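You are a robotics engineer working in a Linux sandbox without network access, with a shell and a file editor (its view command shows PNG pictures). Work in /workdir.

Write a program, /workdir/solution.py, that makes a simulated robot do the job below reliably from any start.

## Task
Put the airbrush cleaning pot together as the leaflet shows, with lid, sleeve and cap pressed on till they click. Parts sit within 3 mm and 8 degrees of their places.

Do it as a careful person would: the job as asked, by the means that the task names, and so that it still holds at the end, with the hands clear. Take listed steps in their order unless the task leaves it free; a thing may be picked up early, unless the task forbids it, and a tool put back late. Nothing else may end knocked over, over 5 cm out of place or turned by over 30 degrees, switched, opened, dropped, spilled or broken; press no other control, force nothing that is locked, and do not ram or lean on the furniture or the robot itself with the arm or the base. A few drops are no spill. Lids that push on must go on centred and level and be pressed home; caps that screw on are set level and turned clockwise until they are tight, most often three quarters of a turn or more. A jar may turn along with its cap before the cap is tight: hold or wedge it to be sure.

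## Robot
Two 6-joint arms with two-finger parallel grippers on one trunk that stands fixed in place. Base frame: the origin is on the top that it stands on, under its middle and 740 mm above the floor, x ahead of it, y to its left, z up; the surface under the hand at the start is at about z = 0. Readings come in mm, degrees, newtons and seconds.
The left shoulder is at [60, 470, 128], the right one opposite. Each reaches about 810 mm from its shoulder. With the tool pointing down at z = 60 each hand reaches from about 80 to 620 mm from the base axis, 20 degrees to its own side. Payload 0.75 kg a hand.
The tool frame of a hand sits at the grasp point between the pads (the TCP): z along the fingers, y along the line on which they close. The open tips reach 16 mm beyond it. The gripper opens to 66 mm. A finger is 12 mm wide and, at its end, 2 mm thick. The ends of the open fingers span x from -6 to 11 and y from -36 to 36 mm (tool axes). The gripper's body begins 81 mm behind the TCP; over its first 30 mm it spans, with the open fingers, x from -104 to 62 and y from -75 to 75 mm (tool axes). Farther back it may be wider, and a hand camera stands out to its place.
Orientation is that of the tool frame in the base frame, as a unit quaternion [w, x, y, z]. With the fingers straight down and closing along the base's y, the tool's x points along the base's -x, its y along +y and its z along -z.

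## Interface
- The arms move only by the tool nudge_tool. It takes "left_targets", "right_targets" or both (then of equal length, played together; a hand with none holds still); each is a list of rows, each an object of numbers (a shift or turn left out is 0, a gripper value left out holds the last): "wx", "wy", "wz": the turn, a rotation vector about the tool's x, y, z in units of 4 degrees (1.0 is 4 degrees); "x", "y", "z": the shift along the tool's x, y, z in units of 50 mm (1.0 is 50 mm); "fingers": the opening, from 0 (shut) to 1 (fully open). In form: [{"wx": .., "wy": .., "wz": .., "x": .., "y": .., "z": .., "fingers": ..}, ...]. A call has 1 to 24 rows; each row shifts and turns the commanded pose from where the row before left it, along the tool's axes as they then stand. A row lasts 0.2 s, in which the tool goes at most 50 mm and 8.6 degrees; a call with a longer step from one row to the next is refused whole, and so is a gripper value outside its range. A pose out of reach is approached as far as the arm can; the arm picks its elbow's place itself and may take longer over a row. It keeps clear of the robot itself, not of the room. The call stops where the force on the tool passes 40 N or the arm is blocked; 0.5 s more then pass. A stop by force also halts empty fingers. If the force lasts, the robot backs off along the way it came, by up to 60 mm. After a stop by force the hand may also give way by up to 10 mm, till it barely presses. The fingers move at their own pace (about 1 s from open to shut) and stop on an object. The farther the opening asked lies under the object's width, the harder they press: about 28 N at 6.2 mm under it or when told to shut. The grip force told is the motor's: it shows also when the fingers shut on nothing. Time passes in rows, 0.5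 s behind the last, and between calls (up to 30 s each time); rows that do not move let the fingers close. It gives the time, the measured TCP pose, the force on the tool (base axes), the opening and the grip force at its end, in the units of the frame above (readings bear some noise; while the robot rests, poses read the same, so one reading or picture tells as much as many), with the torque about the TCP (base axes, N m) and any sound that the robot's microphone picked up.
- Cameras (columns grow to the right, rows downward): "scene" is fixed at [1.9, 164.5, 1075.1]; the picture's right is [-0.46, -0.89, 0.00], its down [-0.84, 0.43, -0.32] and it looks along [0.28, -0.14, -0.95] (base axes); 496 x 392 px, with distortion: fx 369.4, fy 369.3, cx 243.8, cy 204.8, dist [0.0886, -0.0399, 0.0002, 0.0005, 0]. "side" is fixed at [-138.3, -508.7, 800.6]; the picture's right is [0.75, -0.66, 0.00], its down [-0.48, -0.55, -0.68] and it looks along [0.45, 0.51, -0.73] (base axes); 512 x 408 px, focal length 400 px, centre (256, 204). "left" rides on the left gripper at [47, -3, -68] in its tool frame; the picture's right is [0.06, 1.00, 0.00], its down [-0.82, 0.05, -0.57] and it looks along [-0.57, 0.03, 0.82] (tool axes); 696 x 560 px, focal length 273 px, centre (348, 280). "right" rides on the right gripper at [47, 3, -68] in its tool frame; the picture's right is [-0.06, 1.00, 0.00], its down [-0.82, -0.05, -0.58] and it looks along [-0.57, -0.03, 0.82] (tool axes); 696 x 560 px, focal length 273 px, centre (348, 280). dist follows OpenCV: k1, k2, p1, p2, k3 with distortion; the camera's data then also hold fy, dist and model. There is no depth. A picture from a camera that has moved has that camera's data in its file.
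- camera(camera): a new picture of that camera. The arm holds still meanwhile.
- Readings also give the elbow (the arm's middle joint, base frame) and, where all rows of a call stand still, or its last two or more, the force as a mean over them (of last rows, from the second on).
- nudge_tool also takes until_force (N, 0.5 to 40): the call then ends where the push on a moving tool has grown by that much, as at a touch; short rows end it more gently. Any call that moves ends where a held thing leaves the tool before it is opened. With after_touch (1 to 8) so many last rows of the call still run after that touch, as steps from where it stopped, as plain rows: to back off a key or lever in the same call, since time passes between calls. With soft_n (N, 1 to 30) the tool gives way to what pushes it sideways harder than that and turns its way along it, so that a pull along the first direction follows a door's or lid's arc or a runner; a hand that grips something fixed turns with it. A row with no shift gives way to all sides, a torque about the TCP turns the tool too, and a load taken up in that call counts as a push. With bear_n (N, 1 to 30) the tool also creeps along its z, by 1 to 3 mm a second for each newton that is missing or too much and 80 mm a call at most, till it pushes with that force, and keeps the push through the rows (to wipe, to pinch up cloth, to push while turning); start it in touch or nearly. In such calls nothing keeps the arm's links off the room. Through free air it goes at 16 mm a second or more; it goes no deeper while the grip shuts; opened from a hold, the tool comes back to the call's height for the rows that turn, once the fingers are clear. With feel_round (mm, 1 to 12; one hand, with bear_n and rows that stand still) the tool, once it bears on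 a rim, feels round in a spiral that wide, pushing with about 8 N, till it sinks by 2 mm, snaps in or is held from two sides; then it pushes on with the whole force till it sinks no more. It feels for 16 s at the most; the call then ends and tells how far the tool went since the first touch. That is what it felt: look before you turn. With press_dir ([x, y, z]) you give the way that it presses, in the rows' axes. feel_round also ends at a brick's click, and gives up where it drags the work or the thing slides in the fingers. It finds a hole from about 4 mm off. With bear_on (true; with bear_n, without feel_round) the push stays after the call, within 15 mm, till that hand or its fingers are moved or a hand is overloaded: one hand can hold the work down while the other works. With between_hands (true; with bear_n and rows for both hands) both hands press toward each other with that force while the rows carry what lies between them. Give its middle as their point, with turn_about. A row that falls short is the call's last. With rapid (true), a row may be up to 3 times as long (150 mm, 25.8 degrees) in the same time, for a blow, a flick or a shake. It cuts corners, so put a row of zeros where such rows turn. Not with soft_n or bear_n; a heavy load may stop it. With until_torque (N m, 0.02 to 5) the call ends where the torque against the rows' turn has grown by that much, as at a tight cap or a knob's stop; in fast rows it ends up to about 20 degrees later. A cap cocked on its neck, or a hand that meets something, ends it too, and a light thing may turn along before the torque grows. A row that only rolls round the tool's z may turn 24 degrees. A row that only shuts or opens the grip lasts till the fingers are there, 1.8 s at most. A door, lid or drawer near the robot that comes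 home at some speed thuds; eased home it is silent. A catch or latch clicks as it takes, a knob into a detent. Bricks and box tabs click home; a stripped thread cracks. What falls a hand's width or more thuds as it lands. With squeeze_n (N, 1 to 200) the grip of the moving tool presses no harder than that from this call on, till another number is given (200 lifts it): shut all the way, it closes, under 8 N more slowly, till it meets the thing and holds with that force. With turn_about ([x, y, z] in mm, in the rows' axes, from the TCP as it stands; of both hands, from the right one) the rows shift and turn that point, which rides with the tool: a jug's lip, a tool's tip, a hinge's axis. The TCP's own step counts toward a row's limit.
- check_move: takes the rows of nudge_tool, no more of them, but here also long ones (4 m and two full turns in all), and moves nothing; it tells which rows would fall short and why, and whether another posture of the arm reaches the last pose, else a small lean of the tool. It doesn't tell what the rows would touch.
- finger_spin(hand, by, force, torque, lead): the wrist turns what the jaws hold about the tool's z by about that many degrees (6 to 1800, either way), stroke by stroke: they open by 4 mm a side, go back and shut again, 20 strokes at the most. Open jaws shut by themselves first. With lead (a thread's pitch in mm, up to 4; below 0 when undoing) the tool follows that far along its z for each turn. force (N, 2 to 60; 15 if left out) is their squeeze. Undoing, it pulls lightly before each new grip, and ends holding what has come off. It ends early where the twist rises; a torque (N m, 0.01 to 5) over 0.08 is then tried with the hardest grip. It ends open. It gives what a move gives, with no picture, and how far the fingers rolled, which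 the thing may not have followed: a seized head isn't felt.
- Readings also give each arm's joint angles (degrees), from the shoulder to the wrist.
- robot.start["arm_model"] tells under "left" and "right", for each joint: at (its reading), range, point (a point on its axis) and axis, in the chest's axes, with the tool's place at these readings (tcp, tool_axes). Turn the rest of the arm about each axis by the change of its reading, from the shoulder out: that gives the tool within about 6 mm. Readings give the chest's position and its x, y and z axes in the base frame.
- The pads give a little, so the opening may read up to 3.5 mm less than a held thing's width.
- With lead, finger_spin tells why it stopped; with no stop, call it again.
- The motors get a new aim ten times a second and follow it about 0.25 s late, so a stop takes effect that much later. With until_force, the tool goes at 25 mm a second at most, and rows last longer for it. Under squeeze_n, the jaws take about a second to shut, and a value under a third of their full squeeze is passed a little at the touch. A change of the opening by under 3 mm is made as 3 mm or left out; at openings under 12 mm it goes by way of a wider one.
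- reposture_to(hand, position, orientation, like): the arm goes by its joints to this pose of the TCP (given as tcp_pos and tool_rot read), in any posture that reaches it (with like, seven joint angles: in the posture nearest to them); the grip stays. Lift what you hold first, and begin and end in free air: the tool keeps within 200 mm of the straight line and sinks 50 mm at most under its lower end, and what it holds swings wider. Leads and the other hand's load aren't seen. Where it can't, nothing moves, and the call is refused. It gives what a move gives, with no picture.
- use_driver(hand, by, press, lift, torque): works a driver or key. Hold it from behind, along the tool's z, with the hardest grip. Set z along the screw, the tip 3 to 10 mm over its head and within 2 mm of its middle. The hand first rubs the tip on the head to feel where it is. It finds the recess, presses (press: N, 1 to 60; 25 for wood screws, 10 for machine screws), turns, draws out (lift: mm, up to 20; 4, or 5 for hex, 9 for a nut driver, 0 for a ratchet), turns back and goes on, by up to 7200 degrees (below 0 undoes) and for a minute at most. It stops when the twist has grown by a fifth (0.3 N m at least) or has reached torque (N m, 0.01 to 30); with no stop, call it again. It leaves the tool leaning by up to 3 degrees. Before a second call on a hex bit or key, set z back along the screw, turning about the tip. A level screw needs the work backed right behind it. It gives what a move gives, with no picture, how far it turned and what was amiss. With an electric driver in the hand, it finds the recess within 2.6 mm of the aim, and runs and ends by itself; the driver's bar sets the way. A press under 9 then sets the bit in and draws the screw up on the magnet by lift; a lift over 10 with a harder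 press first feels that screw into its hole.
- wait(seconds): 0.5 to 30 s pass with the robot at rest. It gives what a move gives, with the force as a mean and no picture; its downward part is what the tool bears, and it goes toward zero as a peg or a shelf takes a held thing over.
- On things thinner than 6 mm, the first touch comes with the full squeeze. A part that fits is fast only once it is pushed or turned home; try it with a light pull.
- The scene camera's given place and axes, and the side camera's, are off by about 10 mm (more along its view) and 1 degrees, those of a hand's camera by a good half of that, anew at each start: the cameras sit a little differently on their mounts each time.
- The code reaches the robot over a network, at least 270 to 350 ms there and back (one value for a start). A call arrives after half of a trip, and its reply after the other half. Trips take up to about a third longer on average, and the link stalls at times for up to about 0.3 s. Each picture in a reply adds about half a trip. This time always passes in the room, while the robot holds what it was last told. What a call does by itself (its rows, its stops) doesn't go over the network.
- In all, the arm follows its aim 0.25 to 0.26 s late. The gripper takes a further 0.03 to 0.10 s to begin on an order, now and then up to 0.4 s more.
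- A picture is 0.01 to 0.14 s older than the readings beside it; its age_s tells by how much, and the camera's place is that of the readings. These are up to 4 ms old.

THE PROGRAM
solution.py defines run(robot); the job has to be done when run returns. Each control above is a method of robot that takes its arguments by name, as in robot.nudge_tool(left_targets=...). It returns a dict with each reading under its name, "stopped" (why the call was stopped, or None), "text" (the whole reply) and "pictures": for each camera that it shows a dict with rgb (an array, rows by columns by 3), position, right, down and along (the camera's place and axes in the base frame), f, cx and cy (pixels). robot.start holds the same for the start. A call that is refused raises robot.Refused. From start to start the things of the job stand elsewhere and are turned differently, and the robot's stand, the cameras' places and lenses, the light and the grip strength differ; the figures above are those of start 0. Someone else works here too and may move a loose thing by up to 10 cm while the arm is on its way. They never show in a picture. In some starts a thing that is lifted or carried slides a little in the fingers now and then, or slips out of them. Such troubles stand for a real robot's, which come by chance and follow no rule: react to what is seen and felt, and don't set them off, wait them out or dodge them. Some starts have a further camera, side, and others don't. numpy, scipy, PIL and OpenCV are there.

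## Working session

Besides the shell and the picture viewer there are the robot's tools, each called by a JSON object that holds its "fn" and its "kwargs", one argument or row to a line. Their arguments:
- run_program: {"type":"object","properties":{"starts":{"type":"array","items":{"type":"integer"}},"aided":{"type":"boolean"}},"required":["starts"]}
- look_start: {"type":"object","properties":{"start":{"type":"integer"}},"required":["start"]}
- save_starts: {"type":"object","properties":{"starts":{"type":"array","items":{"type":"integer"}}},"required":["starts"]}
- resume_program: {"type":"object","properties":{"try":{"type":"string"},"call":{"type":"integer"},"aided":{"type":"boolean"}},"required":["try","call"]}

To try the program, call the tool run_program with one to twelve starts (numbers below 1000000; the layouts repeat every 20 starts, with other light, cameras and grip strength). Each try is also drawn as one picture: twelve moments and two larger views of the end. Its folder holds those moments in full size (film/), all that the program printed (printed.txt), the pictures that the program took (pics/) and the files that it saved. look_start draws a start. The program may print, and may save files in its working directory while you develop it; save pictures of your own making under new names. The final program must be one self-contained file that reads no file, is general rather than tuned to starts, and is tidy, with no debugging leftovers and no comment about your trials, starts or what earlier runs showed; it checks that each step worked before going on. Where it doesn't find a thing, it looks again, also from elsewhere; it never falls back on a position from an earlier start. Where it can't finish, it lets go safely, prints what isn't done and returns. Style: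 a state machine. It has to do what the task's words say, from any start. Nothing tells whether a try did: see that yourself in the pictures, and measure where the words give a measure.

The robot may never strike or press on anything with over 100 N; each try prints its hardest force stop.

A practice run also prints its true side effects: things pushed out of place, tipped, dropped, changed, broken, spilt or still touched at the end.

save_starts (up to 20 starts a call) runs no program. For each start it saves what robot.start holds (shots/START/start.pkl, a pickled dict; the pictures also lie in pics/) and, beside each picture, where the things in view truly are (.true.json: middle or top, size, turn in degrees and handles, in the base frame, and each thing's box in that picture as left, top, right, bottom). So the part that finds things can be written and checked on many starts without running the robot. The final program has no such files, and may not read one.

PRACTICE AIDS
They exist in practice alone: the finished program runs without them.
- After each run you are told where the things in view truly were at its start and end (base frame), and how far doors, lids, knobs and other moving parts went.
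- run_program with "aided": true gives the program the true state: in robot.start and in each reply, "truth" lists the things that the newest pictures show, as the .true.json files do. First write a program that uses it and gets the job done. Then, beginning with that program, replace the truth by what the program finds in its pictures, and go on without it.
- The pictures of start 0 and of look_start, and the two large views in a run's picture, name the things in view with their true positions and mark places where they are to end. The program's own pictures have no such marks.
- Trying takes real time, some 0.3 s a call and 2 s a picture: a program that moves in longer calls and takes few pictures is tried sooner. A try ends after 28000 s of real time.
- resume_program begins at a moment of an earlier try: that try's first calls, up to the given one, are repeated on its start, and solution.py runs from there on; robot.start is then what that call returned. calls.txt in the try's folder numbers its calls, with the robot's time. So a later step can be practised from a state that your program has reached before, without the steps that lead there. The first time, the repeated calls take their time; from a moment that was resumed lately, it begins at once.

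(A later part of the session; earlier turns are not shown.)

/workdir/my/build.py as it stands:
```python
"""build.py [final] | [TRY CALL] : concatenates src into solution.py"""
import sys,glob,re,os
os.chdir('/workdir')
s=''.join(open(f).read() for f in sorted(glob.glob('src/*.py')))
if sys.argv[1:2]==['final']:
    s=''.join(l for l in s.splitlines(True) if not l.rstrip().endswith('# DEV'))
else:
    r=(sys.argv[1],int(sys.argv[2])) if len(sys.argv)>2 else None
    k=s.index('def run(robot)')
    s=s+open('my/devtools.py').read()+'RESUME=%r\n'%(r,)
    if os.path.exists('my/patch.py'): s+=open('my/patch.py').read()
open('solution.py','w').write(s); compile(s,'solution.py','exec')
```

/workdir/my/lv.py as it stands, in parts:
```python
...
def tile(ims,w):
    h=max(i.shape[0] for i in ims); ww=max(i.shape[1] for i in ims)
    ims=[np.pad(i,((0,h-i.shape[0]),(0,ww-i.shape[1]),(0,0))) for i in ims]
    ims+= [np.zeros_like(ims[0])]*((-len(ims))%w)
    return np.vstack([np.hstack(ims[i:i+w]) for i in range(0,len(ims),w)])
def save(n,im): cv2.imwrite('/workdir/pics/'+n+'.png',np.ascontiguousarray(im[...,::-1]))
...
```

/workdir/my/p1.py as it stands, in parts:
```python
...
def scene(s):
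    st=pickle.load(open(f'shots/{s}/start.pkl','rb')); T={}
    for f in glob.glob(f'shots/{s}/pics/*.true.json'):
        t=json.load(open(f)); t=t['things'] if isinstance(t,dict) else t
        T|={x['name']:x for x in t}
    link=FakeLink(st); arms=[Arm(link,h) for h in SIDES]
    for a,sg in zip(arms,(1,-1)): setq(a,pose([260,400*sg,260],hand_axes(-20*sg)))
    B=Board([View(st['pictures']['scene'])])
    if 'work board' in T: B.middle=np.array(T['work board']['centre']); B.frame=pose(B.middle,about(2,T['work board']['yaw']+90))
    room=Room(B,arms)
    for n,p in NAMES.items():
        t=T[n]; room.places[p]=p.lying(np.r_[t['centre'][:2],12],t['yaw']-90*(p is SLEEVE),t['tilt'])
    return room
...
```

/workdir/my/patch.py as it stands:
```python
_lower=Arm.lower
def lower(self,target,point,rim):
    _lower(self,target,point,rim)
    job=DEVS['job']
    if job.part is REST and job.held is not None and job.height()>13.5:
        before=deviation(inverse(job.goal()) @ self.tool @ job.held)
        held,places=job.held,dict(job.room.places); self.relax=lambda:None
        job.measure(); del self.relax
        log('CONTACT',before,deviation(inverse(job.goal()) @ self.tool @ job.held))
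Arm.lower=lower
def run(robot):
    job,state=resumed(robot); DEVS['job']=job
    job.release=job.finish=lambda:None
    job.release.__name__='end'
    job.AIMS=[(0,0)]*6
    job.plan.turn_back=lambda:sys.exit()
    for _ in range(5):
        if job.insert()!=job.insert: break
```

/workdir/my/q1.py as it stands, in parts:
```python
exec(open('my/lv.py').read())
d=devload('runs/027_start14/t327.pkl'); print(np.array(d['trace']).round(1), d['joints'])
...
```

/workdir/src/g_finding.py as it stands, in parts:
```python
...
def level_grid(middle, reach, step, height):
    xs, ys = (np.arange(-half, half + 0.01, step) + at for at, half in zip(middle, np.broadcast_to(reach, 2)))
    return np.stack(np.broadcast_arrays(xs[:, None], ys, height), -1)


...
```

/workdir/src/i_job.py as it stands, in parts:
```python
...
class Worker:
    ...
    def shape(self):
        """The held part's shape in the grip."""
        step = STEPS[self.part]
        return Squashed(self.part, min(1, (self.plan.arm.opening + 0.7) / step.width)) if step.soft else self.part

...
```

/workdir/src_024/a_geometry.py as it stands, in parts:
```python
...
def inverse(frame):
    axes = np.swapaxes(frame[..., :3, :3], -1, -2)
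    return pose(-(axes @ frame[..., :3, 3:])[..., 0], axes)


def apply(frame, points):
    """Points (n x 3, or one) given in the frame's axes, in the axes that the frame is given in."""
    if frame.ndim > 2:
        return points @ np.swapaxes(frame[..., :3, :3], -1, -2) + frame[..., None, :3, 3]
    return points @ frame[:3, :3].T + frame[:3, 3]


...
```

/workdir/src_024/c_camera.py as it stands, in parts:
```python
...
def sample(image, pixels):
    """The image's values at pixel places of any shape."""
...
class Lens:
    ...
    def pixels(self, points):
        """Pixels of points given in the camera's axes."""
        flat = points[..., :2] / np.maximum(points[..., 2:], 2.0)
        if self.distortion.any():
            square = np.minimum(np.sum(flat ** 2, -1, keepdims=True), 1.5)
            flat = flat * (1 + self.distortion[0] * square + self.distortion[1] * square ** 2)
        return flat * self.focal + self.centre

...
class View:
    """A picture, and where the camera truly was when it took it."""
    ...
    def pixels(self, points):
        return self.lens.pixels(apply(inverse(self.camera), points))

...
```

```bash
cd /workdir; cat src/c_camera.py src/d_calibration.py
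```

```text
# ---------------------------------------------------------------------------- hand cameras

BOARD_Z = 12.0
OPEN = 66.0
FINGERTIPS = np.array([2.5, 0.0, 15.8])
# One finger in tool axes, y counted from its pad: three edges of its outline, and convex pieces that cover it.
FINGER_EDGES = [((13.9, 14.06, -12.57), (7.85, 1.17, 17.29), 14, 0.0, 0.92),
                ((5.14, -0.03, 15.8), (-1.68, -0.08, 15.72), 8, 0.2, 0.8),
                ((-1.68, -0.08, 15.72), (-17.47, 4.36, -27.6), 24, 0.05, 1.0)]
FINGER_CUTS = [(15.9, -1.8, 7.0, -0.1, 1.6), (-12.6, -12.2, 14.2, 2.6, 14.4), (-30.0, -18.8, 19.5, 4.4, 20.0),
               (-48.0, -26.0, 28.0, 5.5, 25.0), (-74.0, -27.0, 22.0, 5.5, 27.0)]


def finger_cuts(opening):
    """Corners of the fingers' cross-sections: finger x section x corner x 3."""
    return np.array([[[(x, way * (opening / 2 + y), z) for x in (x0, x1) for y in (y0, y1)]
                      for z, x0, x1, y0, y1 in FINGER_CUTS] for way in (-1, 1)])


def finger_distance(points, opening):
    """About how far points, in tool axes, lie outside the fingers."""
    x, y, z = points[..., 0], np.abs(points[..., 1]) - opening / 2, points[..., 2]
    heights, *limits = np.array(FINGER_CUTS[::-1]).T
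    x0, x1, y0, y1 = (np.interp(z, heights, limit) for limit in limits)
    return np.max([x0 - x, x - x1, y0 - y, y - y1, z - heights[-1]], 0)


def sample(image, pixels):
    """The image's values at pixel places of any shape."""
    count = pixels.size // 2
    flat = np.zeros((count // 512 + 1, 512, 2), np.float32)
    flat.reshape(-1, 2)[:count] = pixels.reshape(-1, 2)
    values = cv2.remap(image, flat, None, cv2.INTER_LINEAR, borderMode=cv2.BORDER_REPLICATE)
    return values.reshape((-1,) + image.shape[2:])[:count].reshape(pixels.shape[:-1] + image.shape[2:])


def blur(image, width):
    return cv2.GaussianBlur(image, (0, 0), width)


class Lens:
    def __init__(self, picture):
        self.focal = np.array([picture["f"], picture.get("fy", picture["f"])])
        self.centre = np.array([picture["cx"], picture["cy"]]) - 0.5
        self.matrix = np.array([[self.focal[0], 0, self.centre[0]], [0, self.focal[1], self.centre[1]], [0, 0, 1]])
        self.distortion = np.asarray(picture.get("dist", np.zeros(5)), float)

    def pixels(self, points):
        """Pixels of points given in the camera's axes."""
        flat = points[..., :2] / np.maximum(points[..., 2:], 2.0)
        if self.distortion.any():
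            square = np.minimum(np.sum(flat ** 2, -1, keepdims=True), 1.5)
            flat = flat * (1 + self.distortion[0] * square + self.distortion[1] * square ** 2)
        return flat * self.focal + self.centre

    def rays(self, pixels):
        flat = (pixels - self.centre) / self.focal
        if self.distortion.any():
            flat = cv2.undistortPoints(pixels.reshape(-1, 1, 2).astype(float), self.matrix, self.distortion)
        return np.concatenate([flat.reshape(pixels.shape), np.ones(pixels.shape[:-1] + (1,))], -1)


class Rig:
    """What is known of one arm and its camera: the chain's fit (13), the hand's shift (3), the camera's turn (3)."""

    SPREAD = np.array([1.2, 1.0, 1.0, 2.5, 2.0, 2.0, 1.5, 1.5, 1.5, 0.4, 0.4, 0.6, 0.6] + [0.6] * 3 + [0.25] * 3)

    def __init__(self, start, side):
        self.side = side
        self.chain = Chain(start, side)
        self.told_mount = inverse(read_pose(start, side)) @ camera_pose(start["pictures"][side])
        self.finger_mount = self.told_mount
        self.values = np.zeros(len(self.SPREAD))
        self.wood = np.log(np.array([206, 168, 114], np.float32))

    def tool(self, joints, values=None):
        """The tool's true pose at these joint readings."""
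        values = self.values if values is None else values
        return self.chain.tool(joints, values[:13]) @ pose(values[13:16])

    def joints(self, tool):
        """The joint readings at which the tool truly has this pose."""
        return self.chain.joints(tool @ pose(-self.values[13:16]), self.values[:13])

    def mount(self, values=None):
        """The camera's pose in the tool's axes."""
        values = self.values if values is None else values
        return pose(FINGERTIPS, turn(values[16:])) @ pose(-FINGERTIPS) @ self.finger_mount

    def camera(self, joints, values=None):
        return self.tool(joints, values) @ self.mount(values)

    def fit_readings(self, readings, pictures):
        """Finds where the pictures' data put the camera on the hand; a single reading is too noisy for that."""
        mounts = inverse(np.array(readings)) @ np.array([camera_pose(picture) for picture in pictures])
        self.told_mount = pose(mounts[:, :3, 3].mean(0), Rotation.from_matrix(mounts[:, :3, :3]).mean().as_matrix())

    def fit_fingers(self, views):
        """Finds the camera's true place on the hand from the outline of the open fingers."""
        lens = views[0].lens
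        grey = blur(np.mean([view.rgb.mean(2) for view in views], 0).astype(np.float32), 0.8)
        points, tangents = [], []
        for way, (first, last, count, low, high) in itertools.product((-1, 1), FINGER_EDGES):
            first, last = ((np.array(end) + EY * OPEN / 2) * (1, way, 1) for end in (first, last))
            points += list(first + np.linspace(low, high, count)[:, None] * (last - first))
            tangents += [way * (last - first)] * count
        points, tangents = np.array(points), unit(np.array(tangents))

        def mount_at(change):
            return pose(self.told_mount[:3, 3] + change[:3], turn(change[3:]) @ self.told_mount[:3, :3])

        def outline(change):
            return outline_pixels(lens, inverse(mount_at(change)), points, tangents)

        normals = outline(np.zeros(6))[1]
        shifts = np.array(list(itertools.product(np.arange(-21, 22, 1.5), repeat=3)))
        pixels = lens.pixels(apply(inverse(self.told_mount), points - shifts[:, None]))
        shade = np.log(grey + 15)
        contrast = np.clip(sample(shade, pixels + 3 * normals) - sample(shade, pixels - 3 * normals), -0.5, 0.7)
        change = np.r_[shifts[contrast.mean(1).argmax()], 0, 0, 0]
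        hold = 0.3 / np.array([8, 8, 8, 0.5, 0.5, 0.5])
        for reach in (8, 5, 3, 2, 2):
            pixels, normals = outline(change)
            steps = np.arange(-reach - 0.75, reach + 0.8, 0.25)
            profile = sample(grey, pixels[:, None] + steps[:, None] * normals[:, None])
            offsets, strength = peak(profile[:, 6:] - profile[:, :-6], steps[3:-3])
            slopes = np.array([np.sum((outline(change + step)[0] - pixels) * normals, 1) / 0.01
                               for step in np.eye(6) * 0.01]).T
            change = change + robust_step(slopes, offsets, strength > 8, reach / 5, hold, -change)
        self.finger_mount = mount_at(change)
        return np.median(np.abs(offsets)) < 0.5


def outline_pixels(lens, frame, points, tangents):
    """Pixels of an outline's points, and its normals there; frame leads into the camera's axes."""
    pixels = lens.pixels(apply(frame, points))
    along = unit(lens.pixels(apply(frame, points + 0.01 * tangents)) - pixels)
    return pixels, along[:, ::-1] * (-1, 1)


def peak(scores, steps):
    """Place and height of each row's highest peak."""
    best = scores.max(1)
    near = np.abs(steps - steps[scores.argmax(1), None]) < 1.8
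    weights = np.clip(scores - 0.6 * best[:, None], 0, None) * near + 1e-9
    return (weights * steps).sum(1) / weights.sum(1), best


def robust_step(slopes, misses, weights, scale, hold, pull):
    """The least-squares step that discounts outliers; hold ties each unknown to its entry of pull."""
    step = np.zeros(slopes.shape[1])
    for softness in (4, 2, 1, 1):
        trust = weights / (1 + ((misses - slopes @ step) / (scale * softness)) ** 2)
        normal = slopes.T @ (slopes * trust[:, None]) + np.diag(hold ** 2)
        step = np.linalg.solve(normal, slopes.T @ (misses * trust) + hold ** 2 * pull)
    return step


class View:
    """A picture, and where the camera truly was when it took it."""

    def __init__(self, picture, rig=None, opening=OPEN):
        self.rig, self.opening = rig, opening
        self.rgb = picture["rgb"]
        self.lens = Lens(picture)
        self.told = camera_pose(picture)
        self.joints = rig.chain.joints(self.told @ inverse(rig.told_mount)) if rig else None
        self.jitter, self.screens = np.zeros(6), []

    @property
    def camera(self):
        if not self.rig:
            return self.told
        camera = self.rig.camera(self.joints)
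        return pose(camera[:3, 3] + self.jitter[:3], turn(self.jitter[3:]) @ camera[:3, :3])

    @property
    def tool(self):
        return self.camera @ inverse(self.rig.mount())

    def correct(self, change):
        """Moves the camera, and with it all that the picture shows."""
        camera, unjittered = change @ self.camera, self.rig.camera(self.joints)
        self.jitter = np.r_[camera[:3, 3] - unjittered[:3, 3], turn_of(camera[:3, :3] @ unjittered[:3, :3].T)]

    def pixels(self, points):
        return self.lens.pixels(apply(inverse(self.camera), points))

    def on_level(self, pixels, height=BOARD_Z):
        """Where the pixels' rays meet a level plane."""
        camera = self.camera
        rays = self.lens.rays(pixels) @ camera[:3, :3].T
        return camera[:3, 3] + rays * (height - camera[2, 3]) / np.minimum(rays[..., 2:], -0.05)

    def clear(self, margin=3):
        """Mask of the pixels that the hand's own fingers leave free."""
        mask = np.ones(self.rgb.shape[:2], np.uint8)
        if self.rig:
            for cuts in self.lens.pixels(apply(inverse(self.rig.mount()), finger_cuts(self.opening))):
                for piece in zip(cuts[:-1], cuts[1:]):
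                    cv2.fillConvexPoly(mask, cv2.convexHull(np.round(np.vstack(piece)).astype(np.int32)), 0)
        return cv2.erode(mask, np.ones((2 * margin + 1,) * 2, np.uint8), borderValue=0)

    def shows(self, points, others=()):
        """Which points lie in the picture, hidden neither by the fingers nor by a (shape, pose) of others or screens."""
        camera = self.camera
        local = apply(inverse(camera), points)
        pixels = self.lens.pixels(local)
        shown = (local[:, 2] > 15) & (pixels > 5).all(1) & (pixels < np.array(self.rgb.shape[1::-1]) - 6).all(1)
        steps = np.minimum(np.arange(10, 112, 2.5), size(local)[:, None] - 2)
        rays = apply(self.rig.mount(), (unit(local)[:, None] * steps[..., None]).reshape(-1, 3))
        shown &= finger_distance(rays, self.opening).reshape(steps.shape).min(1) > 1.0
        rays = points[:, None] + np.arange(1.5, 110, 2.5)[:, None] * unit(camera[:3, 3] - points)[:, None]
        for part, place in [*others, *self.screens]:
            shown &= part.distance(apply(inverse(place), rays)).min(1) > 0.4
        return shown

    @cached_property
    def tones(self):
        """Each pixel's redness, blueness and lightness, compared with the board's."""
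        shades = np.log(blur(self.rgb.astype(np.float32), 0.7) + 8)
        wood = self.wood() > 0
        if wood.sum() > 4000:
            self.rig.wood = np.median(shades[wood][::7], 0)
        return (shades - self.rig.wood) @ np.array([[1, 0, 0], [-1, -1, 1], [0, 1, 0]], np.float32)

    def wood(self):
        """Mask of the pixels that show the board, with its paint specks."""
        red, green, blue = np.moveaxis(blur(self.rgb.astype(np.float32), 1.5) + 4, -1, 0)
        other = (blue > 0.73 * red) | (red < 90) | (green < 0.55 * red)
        _, labels, stats, _ = cv2.connectedComponentsWithStats(other.astype(np.uint8))
        speck = (stats[:, cv2.CC_STAT_AREA] < 500)[labels] & (green > 75)
        return cv2.erode((~other | speck).astype(np.uint8) & self.clear(), np.ones((7, 7), np.uint8))


# ---------------------------------------------------------------------------- calibration on the board's grain

class Grain:
    """The board's fine texture in one view, as it would look from straight above."""

    def __init__(self, view, middle, scale, half):
        self.view, self.scale, self.half = view, scale, half
        self.corner = middle[:2] - (190, 380)
        shape = (int(380 / scale), int(760 / scale))
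        camera = view.camera
        plane = np.c_[EX * scale, EY * scale, np.r_[self.corner, BOARD_Z] - camera[:3, 3]]
        self.warp = view.lens.matrix @ camera[:3, :3].T @ plane
        shade = np.log(blur(view.rgb.astype(np.float32), 0.6 * scale) + 10)
        shade = cv2.warpPerspective(shade, self.warp, shape, flags=cv2.INTER_LINEAR | cv2.WARP_INVERSE_MAP)
        mask = cv2.warpPerspective(view.wood(), self.warp, shape, flags=cv2.INTER_NEAREST | cv2.WARP_INVERSE_MAP)
        depth = self.warp[2, 0] * np.arange(shape[0]) + self.warp[2, 1] * np.arange(shape[1])[:, None] + self.warp[2, 2]
        mask = (mask * (depth > 20) * (depth < 380)).astype(np.float32)
        fine, broad = (blur(shade * mask[..., None], width) / (blur(mask, width)[..., None] + 1e-3) for width in (1, 5))
        self.image = (fine - broad) * mask[..., None]
        self.inner = cv2.erode(mask, np.ones((2 * half + 1,) * 2, np.uint8), borderValue=0) > 0
        detail = sum(cv2.cornerMinEigenVal(channel, half) for channel in cv2.split(self.image)) * self.inner
        tops = (detail == cv2.dilate(detail, np.ones((half + 1,) * 2, np.uint8))) & (detail > 1e-5)
        self.spots = np.argwhere(tops)[np.argsort(-detail[tops])]

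    def pixels(self, places):
        return cv2.perspectiveTransform(places[None].astype(float), self.warp)[0]

    def match(self, other, reach, count):
        """Pixels of the same spots of the board in this view and the other one, or None."""
        half, span = self.half, self.half + reach
        padded = cv2.copyMakeBorder(other.image, span, span, span, span, cv2.BORDER_CONSTANT)
        here, there = [], []
        for row, column in self.spots[other.inner[tuple(self.spots.T)]][:count]:
            patch = self.image[row - half:row + half + 1, column - half:column + half + 1]
            scores = cv2.matchTemplate(padded[row:row + 2 * span + 1, column:column + 2 * span + 1], patch,
                                       cv2.TM_CCOEFF_NORMED)
            _, best, _, (u, v) = cv2.minMaxLoc(scores)
            if best < 0.5 or min(u, v) == 0 or max(u, v) == 2 * reach:
                continue
            s = scores[v - 1:v + 2, u - 1:u + 2]
            mixed = (s[2, 2] + s[0, 0] - s[0, 2] - s[2, 0]) / 4
            curve = np.array([[s[1, 2] + s[1, 0] - 2 * best, mixed], [mixed, s[2, 1] + s[0, 1] - 2 * best]])
            if np.linalg.det(curve) > 1e-6:
                fraction = -np.linalg.solve(curve, [s[1, 2] - s[1, 0], s[2, 1] - s[0, 1]]) / 2
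                here.append((column, row))
                there.append(np.array([column + u, row + v]) - reach + np.clip(fraction, -1, 1))
        if len(here) < 10:
            return None
        here, there = np.array(here, float), np.array(there)
        agree = cv2.findHomography(here, there, cv2.RANSAC, 1.5)[1]
        if agree is None or agree.sum() < max(9, 0.3 * len(here)):
            return None
        agree = agree.ravel() > 0
        return self.view, other.view, self.pixels(here[agree]), other.pixels(there[agree])


class Calibration:
    """Fits both arms' joint offsets and camera mounts so that all pictures of the board agree."""

    JITTER = np.array([0.15] * 3 + [0.03] * 3)

    def __init__(self, rigs, middle):
        self.rigs, self.middle = rigs, middle
        self.grains, self.ties = [], []

    def fit(self, views):
        """Calibrates, coarse and then fine.  True if both arms are well tied in."""
        for scale, half, reach, count in ((1.6, 11, 34, 40), (1.2, 11, 8, 50), (0.7, 13, 5, 90)):
            self.grains = [Grain(view, self.middle, scale, half) for view in views]
            pairs = {tuple(sorted(pair)) for first, grain in enumerate(self.grains)
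                     for pair in itertools.product([first], self.partners(grain))}
            ties = [self.grains[first].match(self.grains[second], reach, count) for first, second in sorted(pairs)]
            self.ties = [tie for tie in ties if tie]
            if not self.ties:
                return False
            miss = self.solve(6, scale)
        tied = [view.rig for view in self.views()]
        across = sum(first.rig is not second.rig for first, second, _, _ in self.ties)
        return miss < 0.6 and across >= 2 and all(tied.count(rig) >= 5 for rig in self.rigs)

    def partners(self, grain):
        """Indices of the views that share most of the board with this one, for each arm."""
        chosen = []
        for rig in self.rigs:
            shared = [(other.inner[tuple(grain.spots.T)].sum(), index) for index, other in enumerate(self.grains)
                      if other.view.rig is rig and other is not grain]
            best = sorted(shared, reverse=True)[:3 if rig is grain.view.rig else 1]
            chosen += [index for count, index in best if count >= 12]
        return chosen

    def views(self):
        return list(dict.fromkeys(view for tie in self.ties for view in tie[:2]))

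    def solve(self, rounds, scale):
        views = self.views()
        count, width = len(views), len(Rig.SPREAD)
        spread = np.r_[np.tile(Rig.SPREAD, 2), np.tile(self.JITTER, count)]
        for left in range(rounds, 0, -1):
            normal, pull, miss = self.normal_equations(views, 0.7 * scale * left)
            chain = np.hstack([np.zeros((6 * count, 2 * width)), np.eye(6 * count)])
            for index, rig in enumerate(self.rigs):
                own = [i for i, view in enumerate(views) if view.rig is rig]
                if own:
                    rows = (6 * np.array(own)[:, None] + np.arange(6)).ravel()
                    chain[rows, index * width:(index + 1) * width] = self.slopes(rig, [views[i] for i in own])
            values = np.concatenate([rig.values for rig in self.rigs] + [view.jitter for view in views])
            values += np.linalg.solve(chain.T @ normal @ chain + np.diag(spread ** -2.0),
                                      chain.T @ pull - values / spread ** 2)
            for rig, own in zip(self.rigs, values[:2 * width].reshape(2, -1)):
                rig.values = own
            for view, own in zip(views, values[2 * width:].reshape(-1, 6)):
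                view.jitter = own
        return miss

    @staticmethod
    def slopes(rig, views):
        """How each view's camera shifts and turns with each of the rig's values."""
        joints = np.array([view.joints for view in views])
        now = rig.camera(joints)
        columns = []
        for step in np.eye(len(rig.values)) * 0.01:
            moved = rig.camera(joints, rig.values + step)
            twist = turn_of(moved[:, :3, :3] @ np.swapaxes(now[:, :3, :3], 1, 2))
            columns.append(np.hstack([moved[:, :3, 3] - now[:, :3, 3], twist]).ravel() / 0.01)
        return np.array(columns).T

    def normal_equations(self, views, softness):
        """For the camera poses: a spot seen in one view, carried over the board into another, must meet itself."""
        cameras = {view: view.camera for view in views}
        normal, pull, misses = np.zeros((6 * len(views),) * 2), np.zeros(6 * len(views)), []
        for first, second, here, there in self.ties:
            rays = first.lens.rays(here) @ cameras[first][:3, :3].T
            out = rays * (BOARD_Z - cameras[first][2, 3]) / rays[:, 2:]
            back = cameras[first][:3, 3] + out - cameras[second][:3, 3]
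            local = back @ cameras[second][:3, :3]
            miss = there - second.lens.pixels(local)
            by_local = np.concatenate([np.tile(np.eye(2), (len(here), 1, 1)), -local[:, :2, None] / local[:, 2:, None]], 2)
            by_spot = by_local * (second.lens.focal / local[:, 2:])[..., None] @ cameras[second][:3, :3].T
            by_first = by_spot @ (np.eye(3) - out[:, :, None] * EZ / out[:, 2:, None])
            slopes = np.concatenate([by_first, np.radians(np.cross(out[:, None], by_first)),
                                     -by_spot, np.radians(np.cross(by_spot, back[:, None]))], 2).reshape(-1, 12)
            trust = np.repeat(1 / (softness ** 2 + np.sum(miss ** 2, 1)), 2)
            index = np.r_[np.arange(6) + 6 * views.index(first), np.arange(6) + 6 * views.index(second)]
            normal[np.ix_(index, index)] += slopes.T @ (slopes * trust[:, None])
            pull[index] += slopes.T @ (miss.ravel() * trust)
            misses.append(size(miss))
        return normal, pull, np.median(np.concatenate(misses))
```

```bash
cd /workdir; rm -f my/patch.py; python my/build.py; python my/pk.py rest '02[67]_*'
```

```text
026_start0 | l -0.2,0.8:13.1*
026_start1 | l 0.1,-0.7:14.4 | l 0.0,0.4:13.6*
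026_start2 | l -0.3,-0.1:12.8 | l -1.1,0.5:13.6*
026_start3 | l -0.7,0.1:13.2*
027_start1 | l -1.5,-0.8:1.6*
027_start10 | l 0.2,0.7:14.3 | l 0.4,0.3:14.5 | l -1.3,0.8:14.3 | l 0.0,-1.0:14.4 | l -1.9,0.8:14.0 | l -0.2,-0.1:14.4 | l -1.3,1.2:13.7*
027_start11
027_start12 | l 0.2,-0.6:12.4 | l -0.6,0.0:11.6*
027_start13 | l 0.7,0.1:0.4*
027_start14 | l 0.1,-0.1:13.4*
027_start4
027_start5 | l -0.6,2.5:6.2*
027_start6 | l 0.1,-0.2:14.4 | l 0.7,-0.8:14.0 | l 0.0,0.6:14.0 | l 0.1,-0.0:14.1 | l 0.6,-0.1:14.1 | l -1.7,0.4:13.9 | l -0.1,0.9:13.9 | l 0.0,-0.6:14.4 | l -0.5,0.6:13.6*
027_start7 | l 0.4,1.1:12.8*
027_start8 | l -0.4,-0.2:12.3*
027_start9 | l 0.2,-0.5:14.5 | l 0.2,0.5:14.2 | l -0.7,0.0:13.6*
```

View /workdir/pics/g1.png

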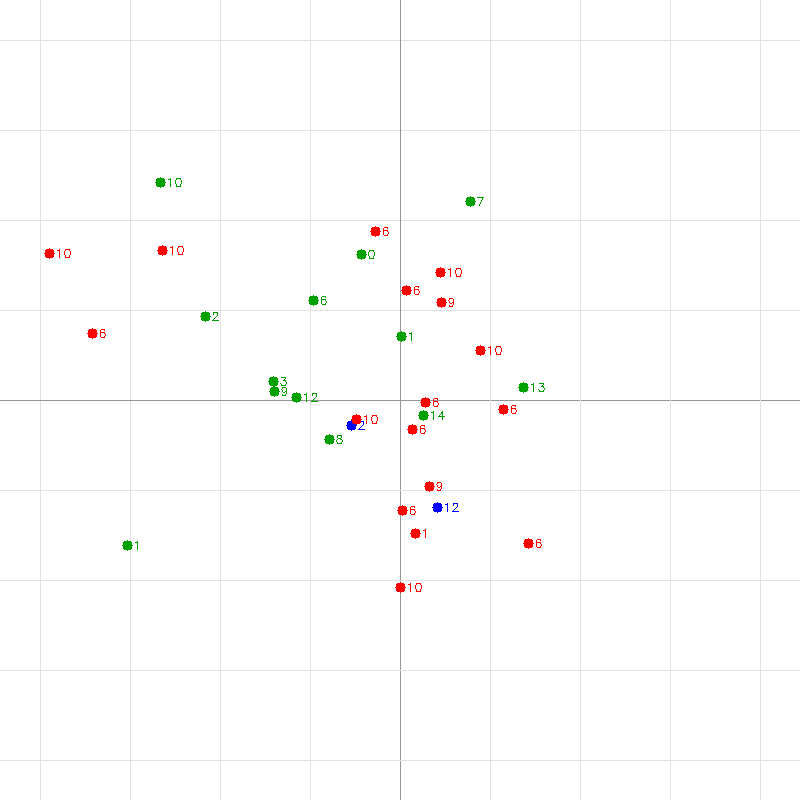

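```bash
cd /workdir; ls runs/027_start11 | head -30; ls runs/027_start11/film; cat runs/027_start11/printed.txt | tail -20; grep -n "call\b.*leant\|TROUBLE\|==" runs/027_start11/log.txt | cut -c1-330 | head -30; ls shots/11 shots/11/pics
```

```text
calls.txt
film
film.png
k0.pkl
k100.pkl
k101.pkl
k103.pkl
k105.pkl
k107.pkl
k108.pkl
k110.pkl
k112.pkl
k114.pkl
k115.pkl
k117.pkl
k119.pkl
k121.pkl
k122.pkl
k124.pkl
k126.pkl
k128.pkl
k129.pkl
k131.pkl
k133.pkl
k135.pkl
k136.pkl
k138.pkl
k140.pkl
k142.pkl
k143.pkl
00_0s.png
01_15s.png
02_36s.png
03_61s.png
04_98s.png
05_115s.png
06_138s.png
07_167s.png
08_201s.png
09_252s.png
10_297s.png
11_338s.png
aim: the right arm was stopped: stopped in row 17 (right hand): the arm was blocked; the commanded pose is now the measured one
aim: the right arm was stopped: stopped in row 17 (right hand): the arm was blocked (upper arm on something outside); the commanded pose is now the measured one
aim: the right arm was stopped: stopped in row 18 (right hand): the arm was blocked; the commanded pose is now the measured one
aim: the right arm was stopped: stopped in row 16 (right hand): the arm was blocked (upper arm on something outside); the commanded pose is now the measured one
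aim: the right arm was stopped: stopped in row 16 (right hand): the arm was blocked (upper arm on something outside); the commanded pose is now the measured one
aim: the right arm was stopped: stopped in row 16 (right hand): the arm was blocked (upper arm on something outside); the commanded pose is now the measured one
aim: the right arm was stopped: stopped in row 15 (right hand): the arm was blocked (upper arm on something outside); the commanded pose is now the measured one
aim: the right arm was stopped: stopped in row 15 (right hand): the arm was blocked (upper arm on something outside); the commanded pose is now the measured one
aim: the right arm was stopped: stopped in row 15 (right hand): the arm was blocked (upper arm on something outside); the commanded pose is now the measured one
aim: the right arm was stopped: stopped in row 15 (right hand): the arm was blocked (upper arm on something outside); the commanded pose is now the measured one
aim: the right arm was stopped: stopped in row 15 (right hand): the arm was blocked (upper arm on something outside); the commanded pose is now the measured one
aim: the right arm was stopped: stopped in row 15 (right hand): the arm was blocked (upper arm on something outside); the commanded pose is now the measured one
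aim: the right arm was stopped: stopped in row 15 (right hand): the arm was blocked (upper arm on something outside); the commanded pose is now the measured one
aim: the right arm was stopped: stopped in row 15 (right hand): the arm was blocked (upper arm on something outside); the commanded pose is now the measured one
not done: lid, sleeve, rest, felt, cap
1:== survey None call 0 t 0
15:== find None call 37 t 70.7
16:== approach lid call 37 t 70.7
20:== pick lid call 42 t 96.0
23:== carry lid call 52 t 108.4
25:== aim lid call 54 t 113.8
27:      call 56 {} stopped in row 17 (right hand): the arm was blocked; the commanded pose is now the measured one ['the right upper arm leant on something, up to 20 N']
28:TROUBLE Trouble('the right arm was stopped: stopped in row 17 (right hand): the arm was blocked; the commanded pose is now the measured one') 
29:== recover lid call 56 t 119.7
30:      call 57 {'seconds': 1.0} None ['the right upper arm leant on something, up to 6 N']
31:== find lid call 58 t 123.1
32:== carry lid call 59 t 126.5
34:== aim lid call 61 t 128.2
36:      call 63 {} stopped in row 17 (right hand): the arm was blocked (upper arm on something outside); the commanded pose is now the measured one ['the right upper arm leant on something, up to 19 N']
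37:TROUBLE Trouble('the right arm was stopped: stopped in row 17 (right hand): the arm was blocked (upper arm on something outside); the commanded pose is now the measured one') 
38:== recover lid call 63 t 134.2
39:      call 64 {'seconds': 1.0} None ['the right upper arm leant on something, up to 8 N']
40:== find lid call 65 t 137.6
41:== carry lid call 66 t 141.2
43:== aim lid call 68 t 142.9
45:      call 70 {} stopped in row 18 (right hand): the arm was blocked; the commanded pose is now the measured one ['the right upper arm leant on something, up to 35 N']
46:TROUBLE Trouble('the right arm was stopped: stopped in row 18 (right hand): the arm was blocked; the commanded pose is now the measured one') 
47:== recover lid call 70 t 149.1
48:== find lid call 72 t 152.5
49:== carry lid call 73 t 156.2
51:== aim lid call 75 t 157.8
53:      call 77 {} stopped in row 16 (right hand): the arm was blocked (upper arm on something outside); the commanded pose is now the measured one ['the right upper arm leant on something, up to 62 N', 'hardest press of base, trunk or arm so far: 58 N']
54:TROUBLE Trouble('the right arm was stopped: stopped in row 16 (right hand): the arm was blocked (upper arm on something outside); the commanded pose is now the measured one') 
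55:== recover lid call 77 t 163.4
56:      call 78 {'seconds': 1.0} None ['the right upper arm leant on something, up to 14 N', 'hardest press of base, trunk or arm so far: 58 N']
shots/11:
pics
start.pkl

shots/11/pics:
000_left.json
000_left.png
000_left.true.json
000_right.json
000_right.png
000_right.true.json
000_scene.json
000_scene.png
000_scene.true.json
000_side.json
000_side.png
000_side.true.json
```

```bash
cd /workdir; python - <<'E'
import cv2,numpy as np,glob
ims=[cv2.resize(cv2.imread(f'shots/{s}/pics/000_scene.png'),(400,316)) for s in range(20)]
for s,im in enumerate(ims): cv2.putText(im,str(s),(5,22),0,.8,(0,0,255),2)
cv2.imwrite('pics/g1.png',np.vstack([np.hstack(ims[i:i+4]) for i in range(0,20,4)]))
E
python - <<'E'
import cv2,numpy as np
a=[cv2.imread(f'/workdir/runs/027_start11/film/{n}.png') for n in ('06_138s','07_167s')]
print(a[0].shape)
cv2.imwrite('/workdir/pics/g2.png',np.hstack(a))
E
```

```text
(400, 640, 3)
```

View /workdir/pics/g1.png

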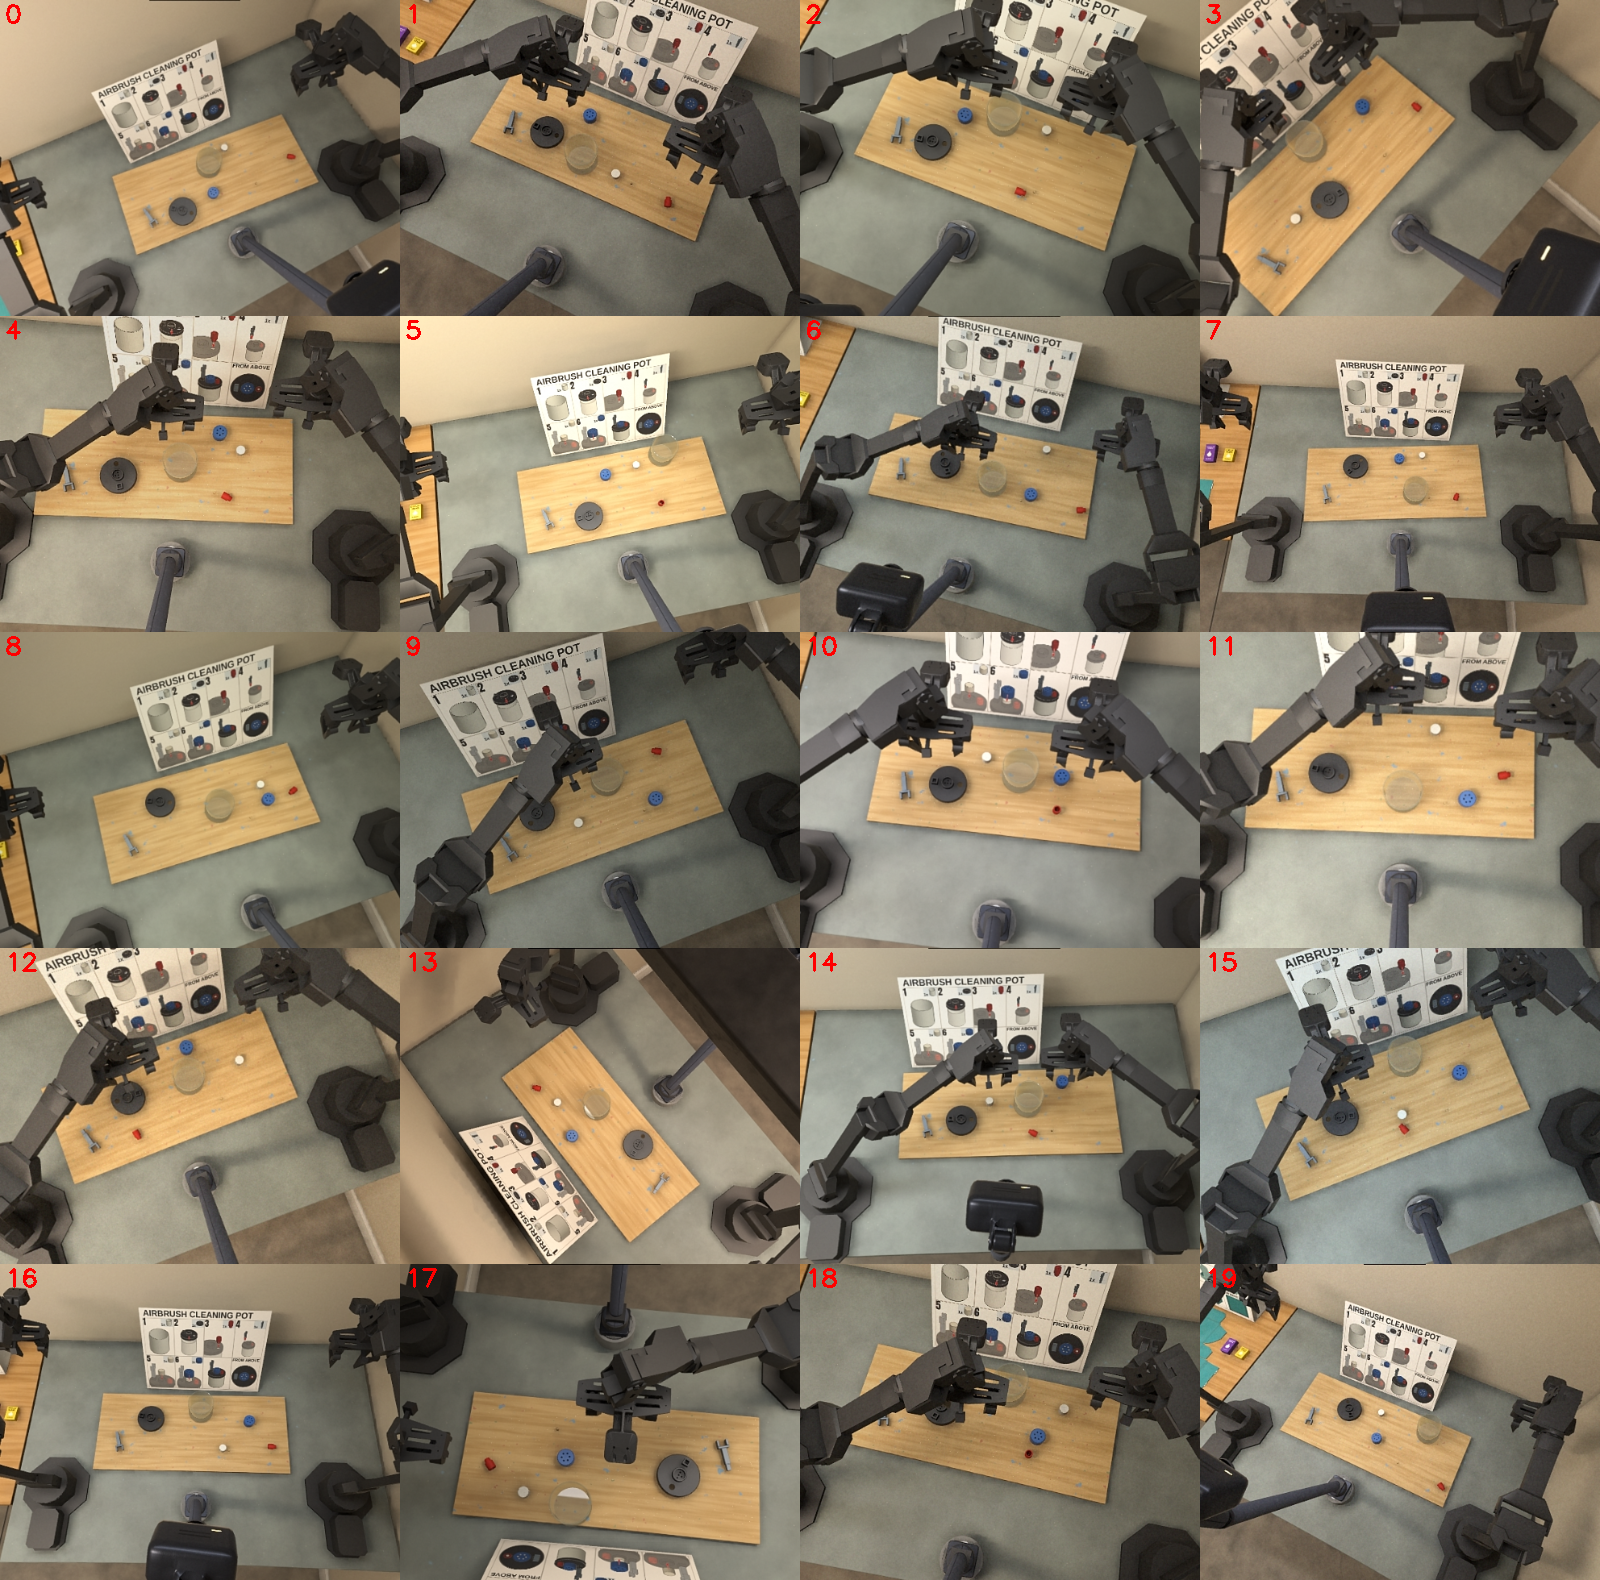

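View /workdir/pics/g2.png

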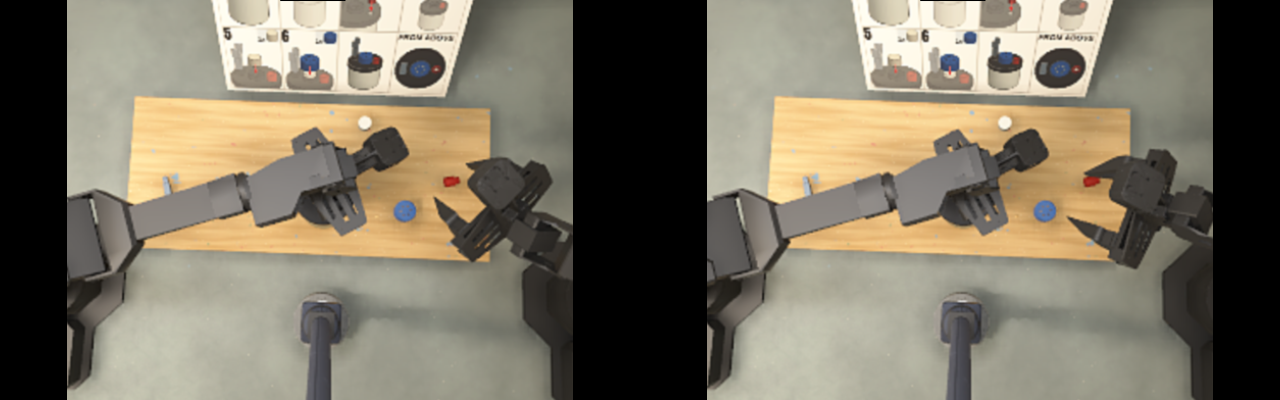

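```bash
cd /workdir; cat my/ld.py; cat > my/w1.py <<'E'
exec(open('my/lv.py').read())
ims=[]
for s in range(20):
    st=pickle.load(open(f'shots/{s}/start.pkl','rb'))
    tot=[]
    for cam in ('scene','right'):
        v=View(st['pictures'][cam])
        P=level_grid((300,-620),(330,150),2,0.0)[::-1,::-1]
        loc=apply(inverse(v.camera),P); px=v.lens.pixels(loc)
        im=sample(v.rgb,px); h,w=v.rgb.shape[:2]
        im[(px[...,0]<0)|(px[...,1]<0)|(px[...,0]>w)|(px[...,1]>h)|(loc[...,2]<20)]=0
        im=(255*(im/255.)**.7).astype(np.uint8)
        for y in (-600,-650,-700): im[::8,int((-470-y)/2)]=(255,0,0)
        cv2.putText(im,str(s),(3,18),0,.6,(255,255,0),2)
        tot.append(im)
    ims.append(np.hstack(tot))
save('g1',tile(ims,5))
E
python my/w1.py
```

```text
import os; os.environ['OMP_NUM_THREADS']='1'; os.environ['OPENBLAS_NUM_THREADS']='1'
import glob,sys
exec(''.join(open(f).read() for f in sorted(glob.glob('/workdir/src/*.py')))+open('/workdir/my/devtools.py').read())
def log(*a): print(*[round(float(x),2) if isinstance(x,(float,np.floating)) else x for x in a])
```

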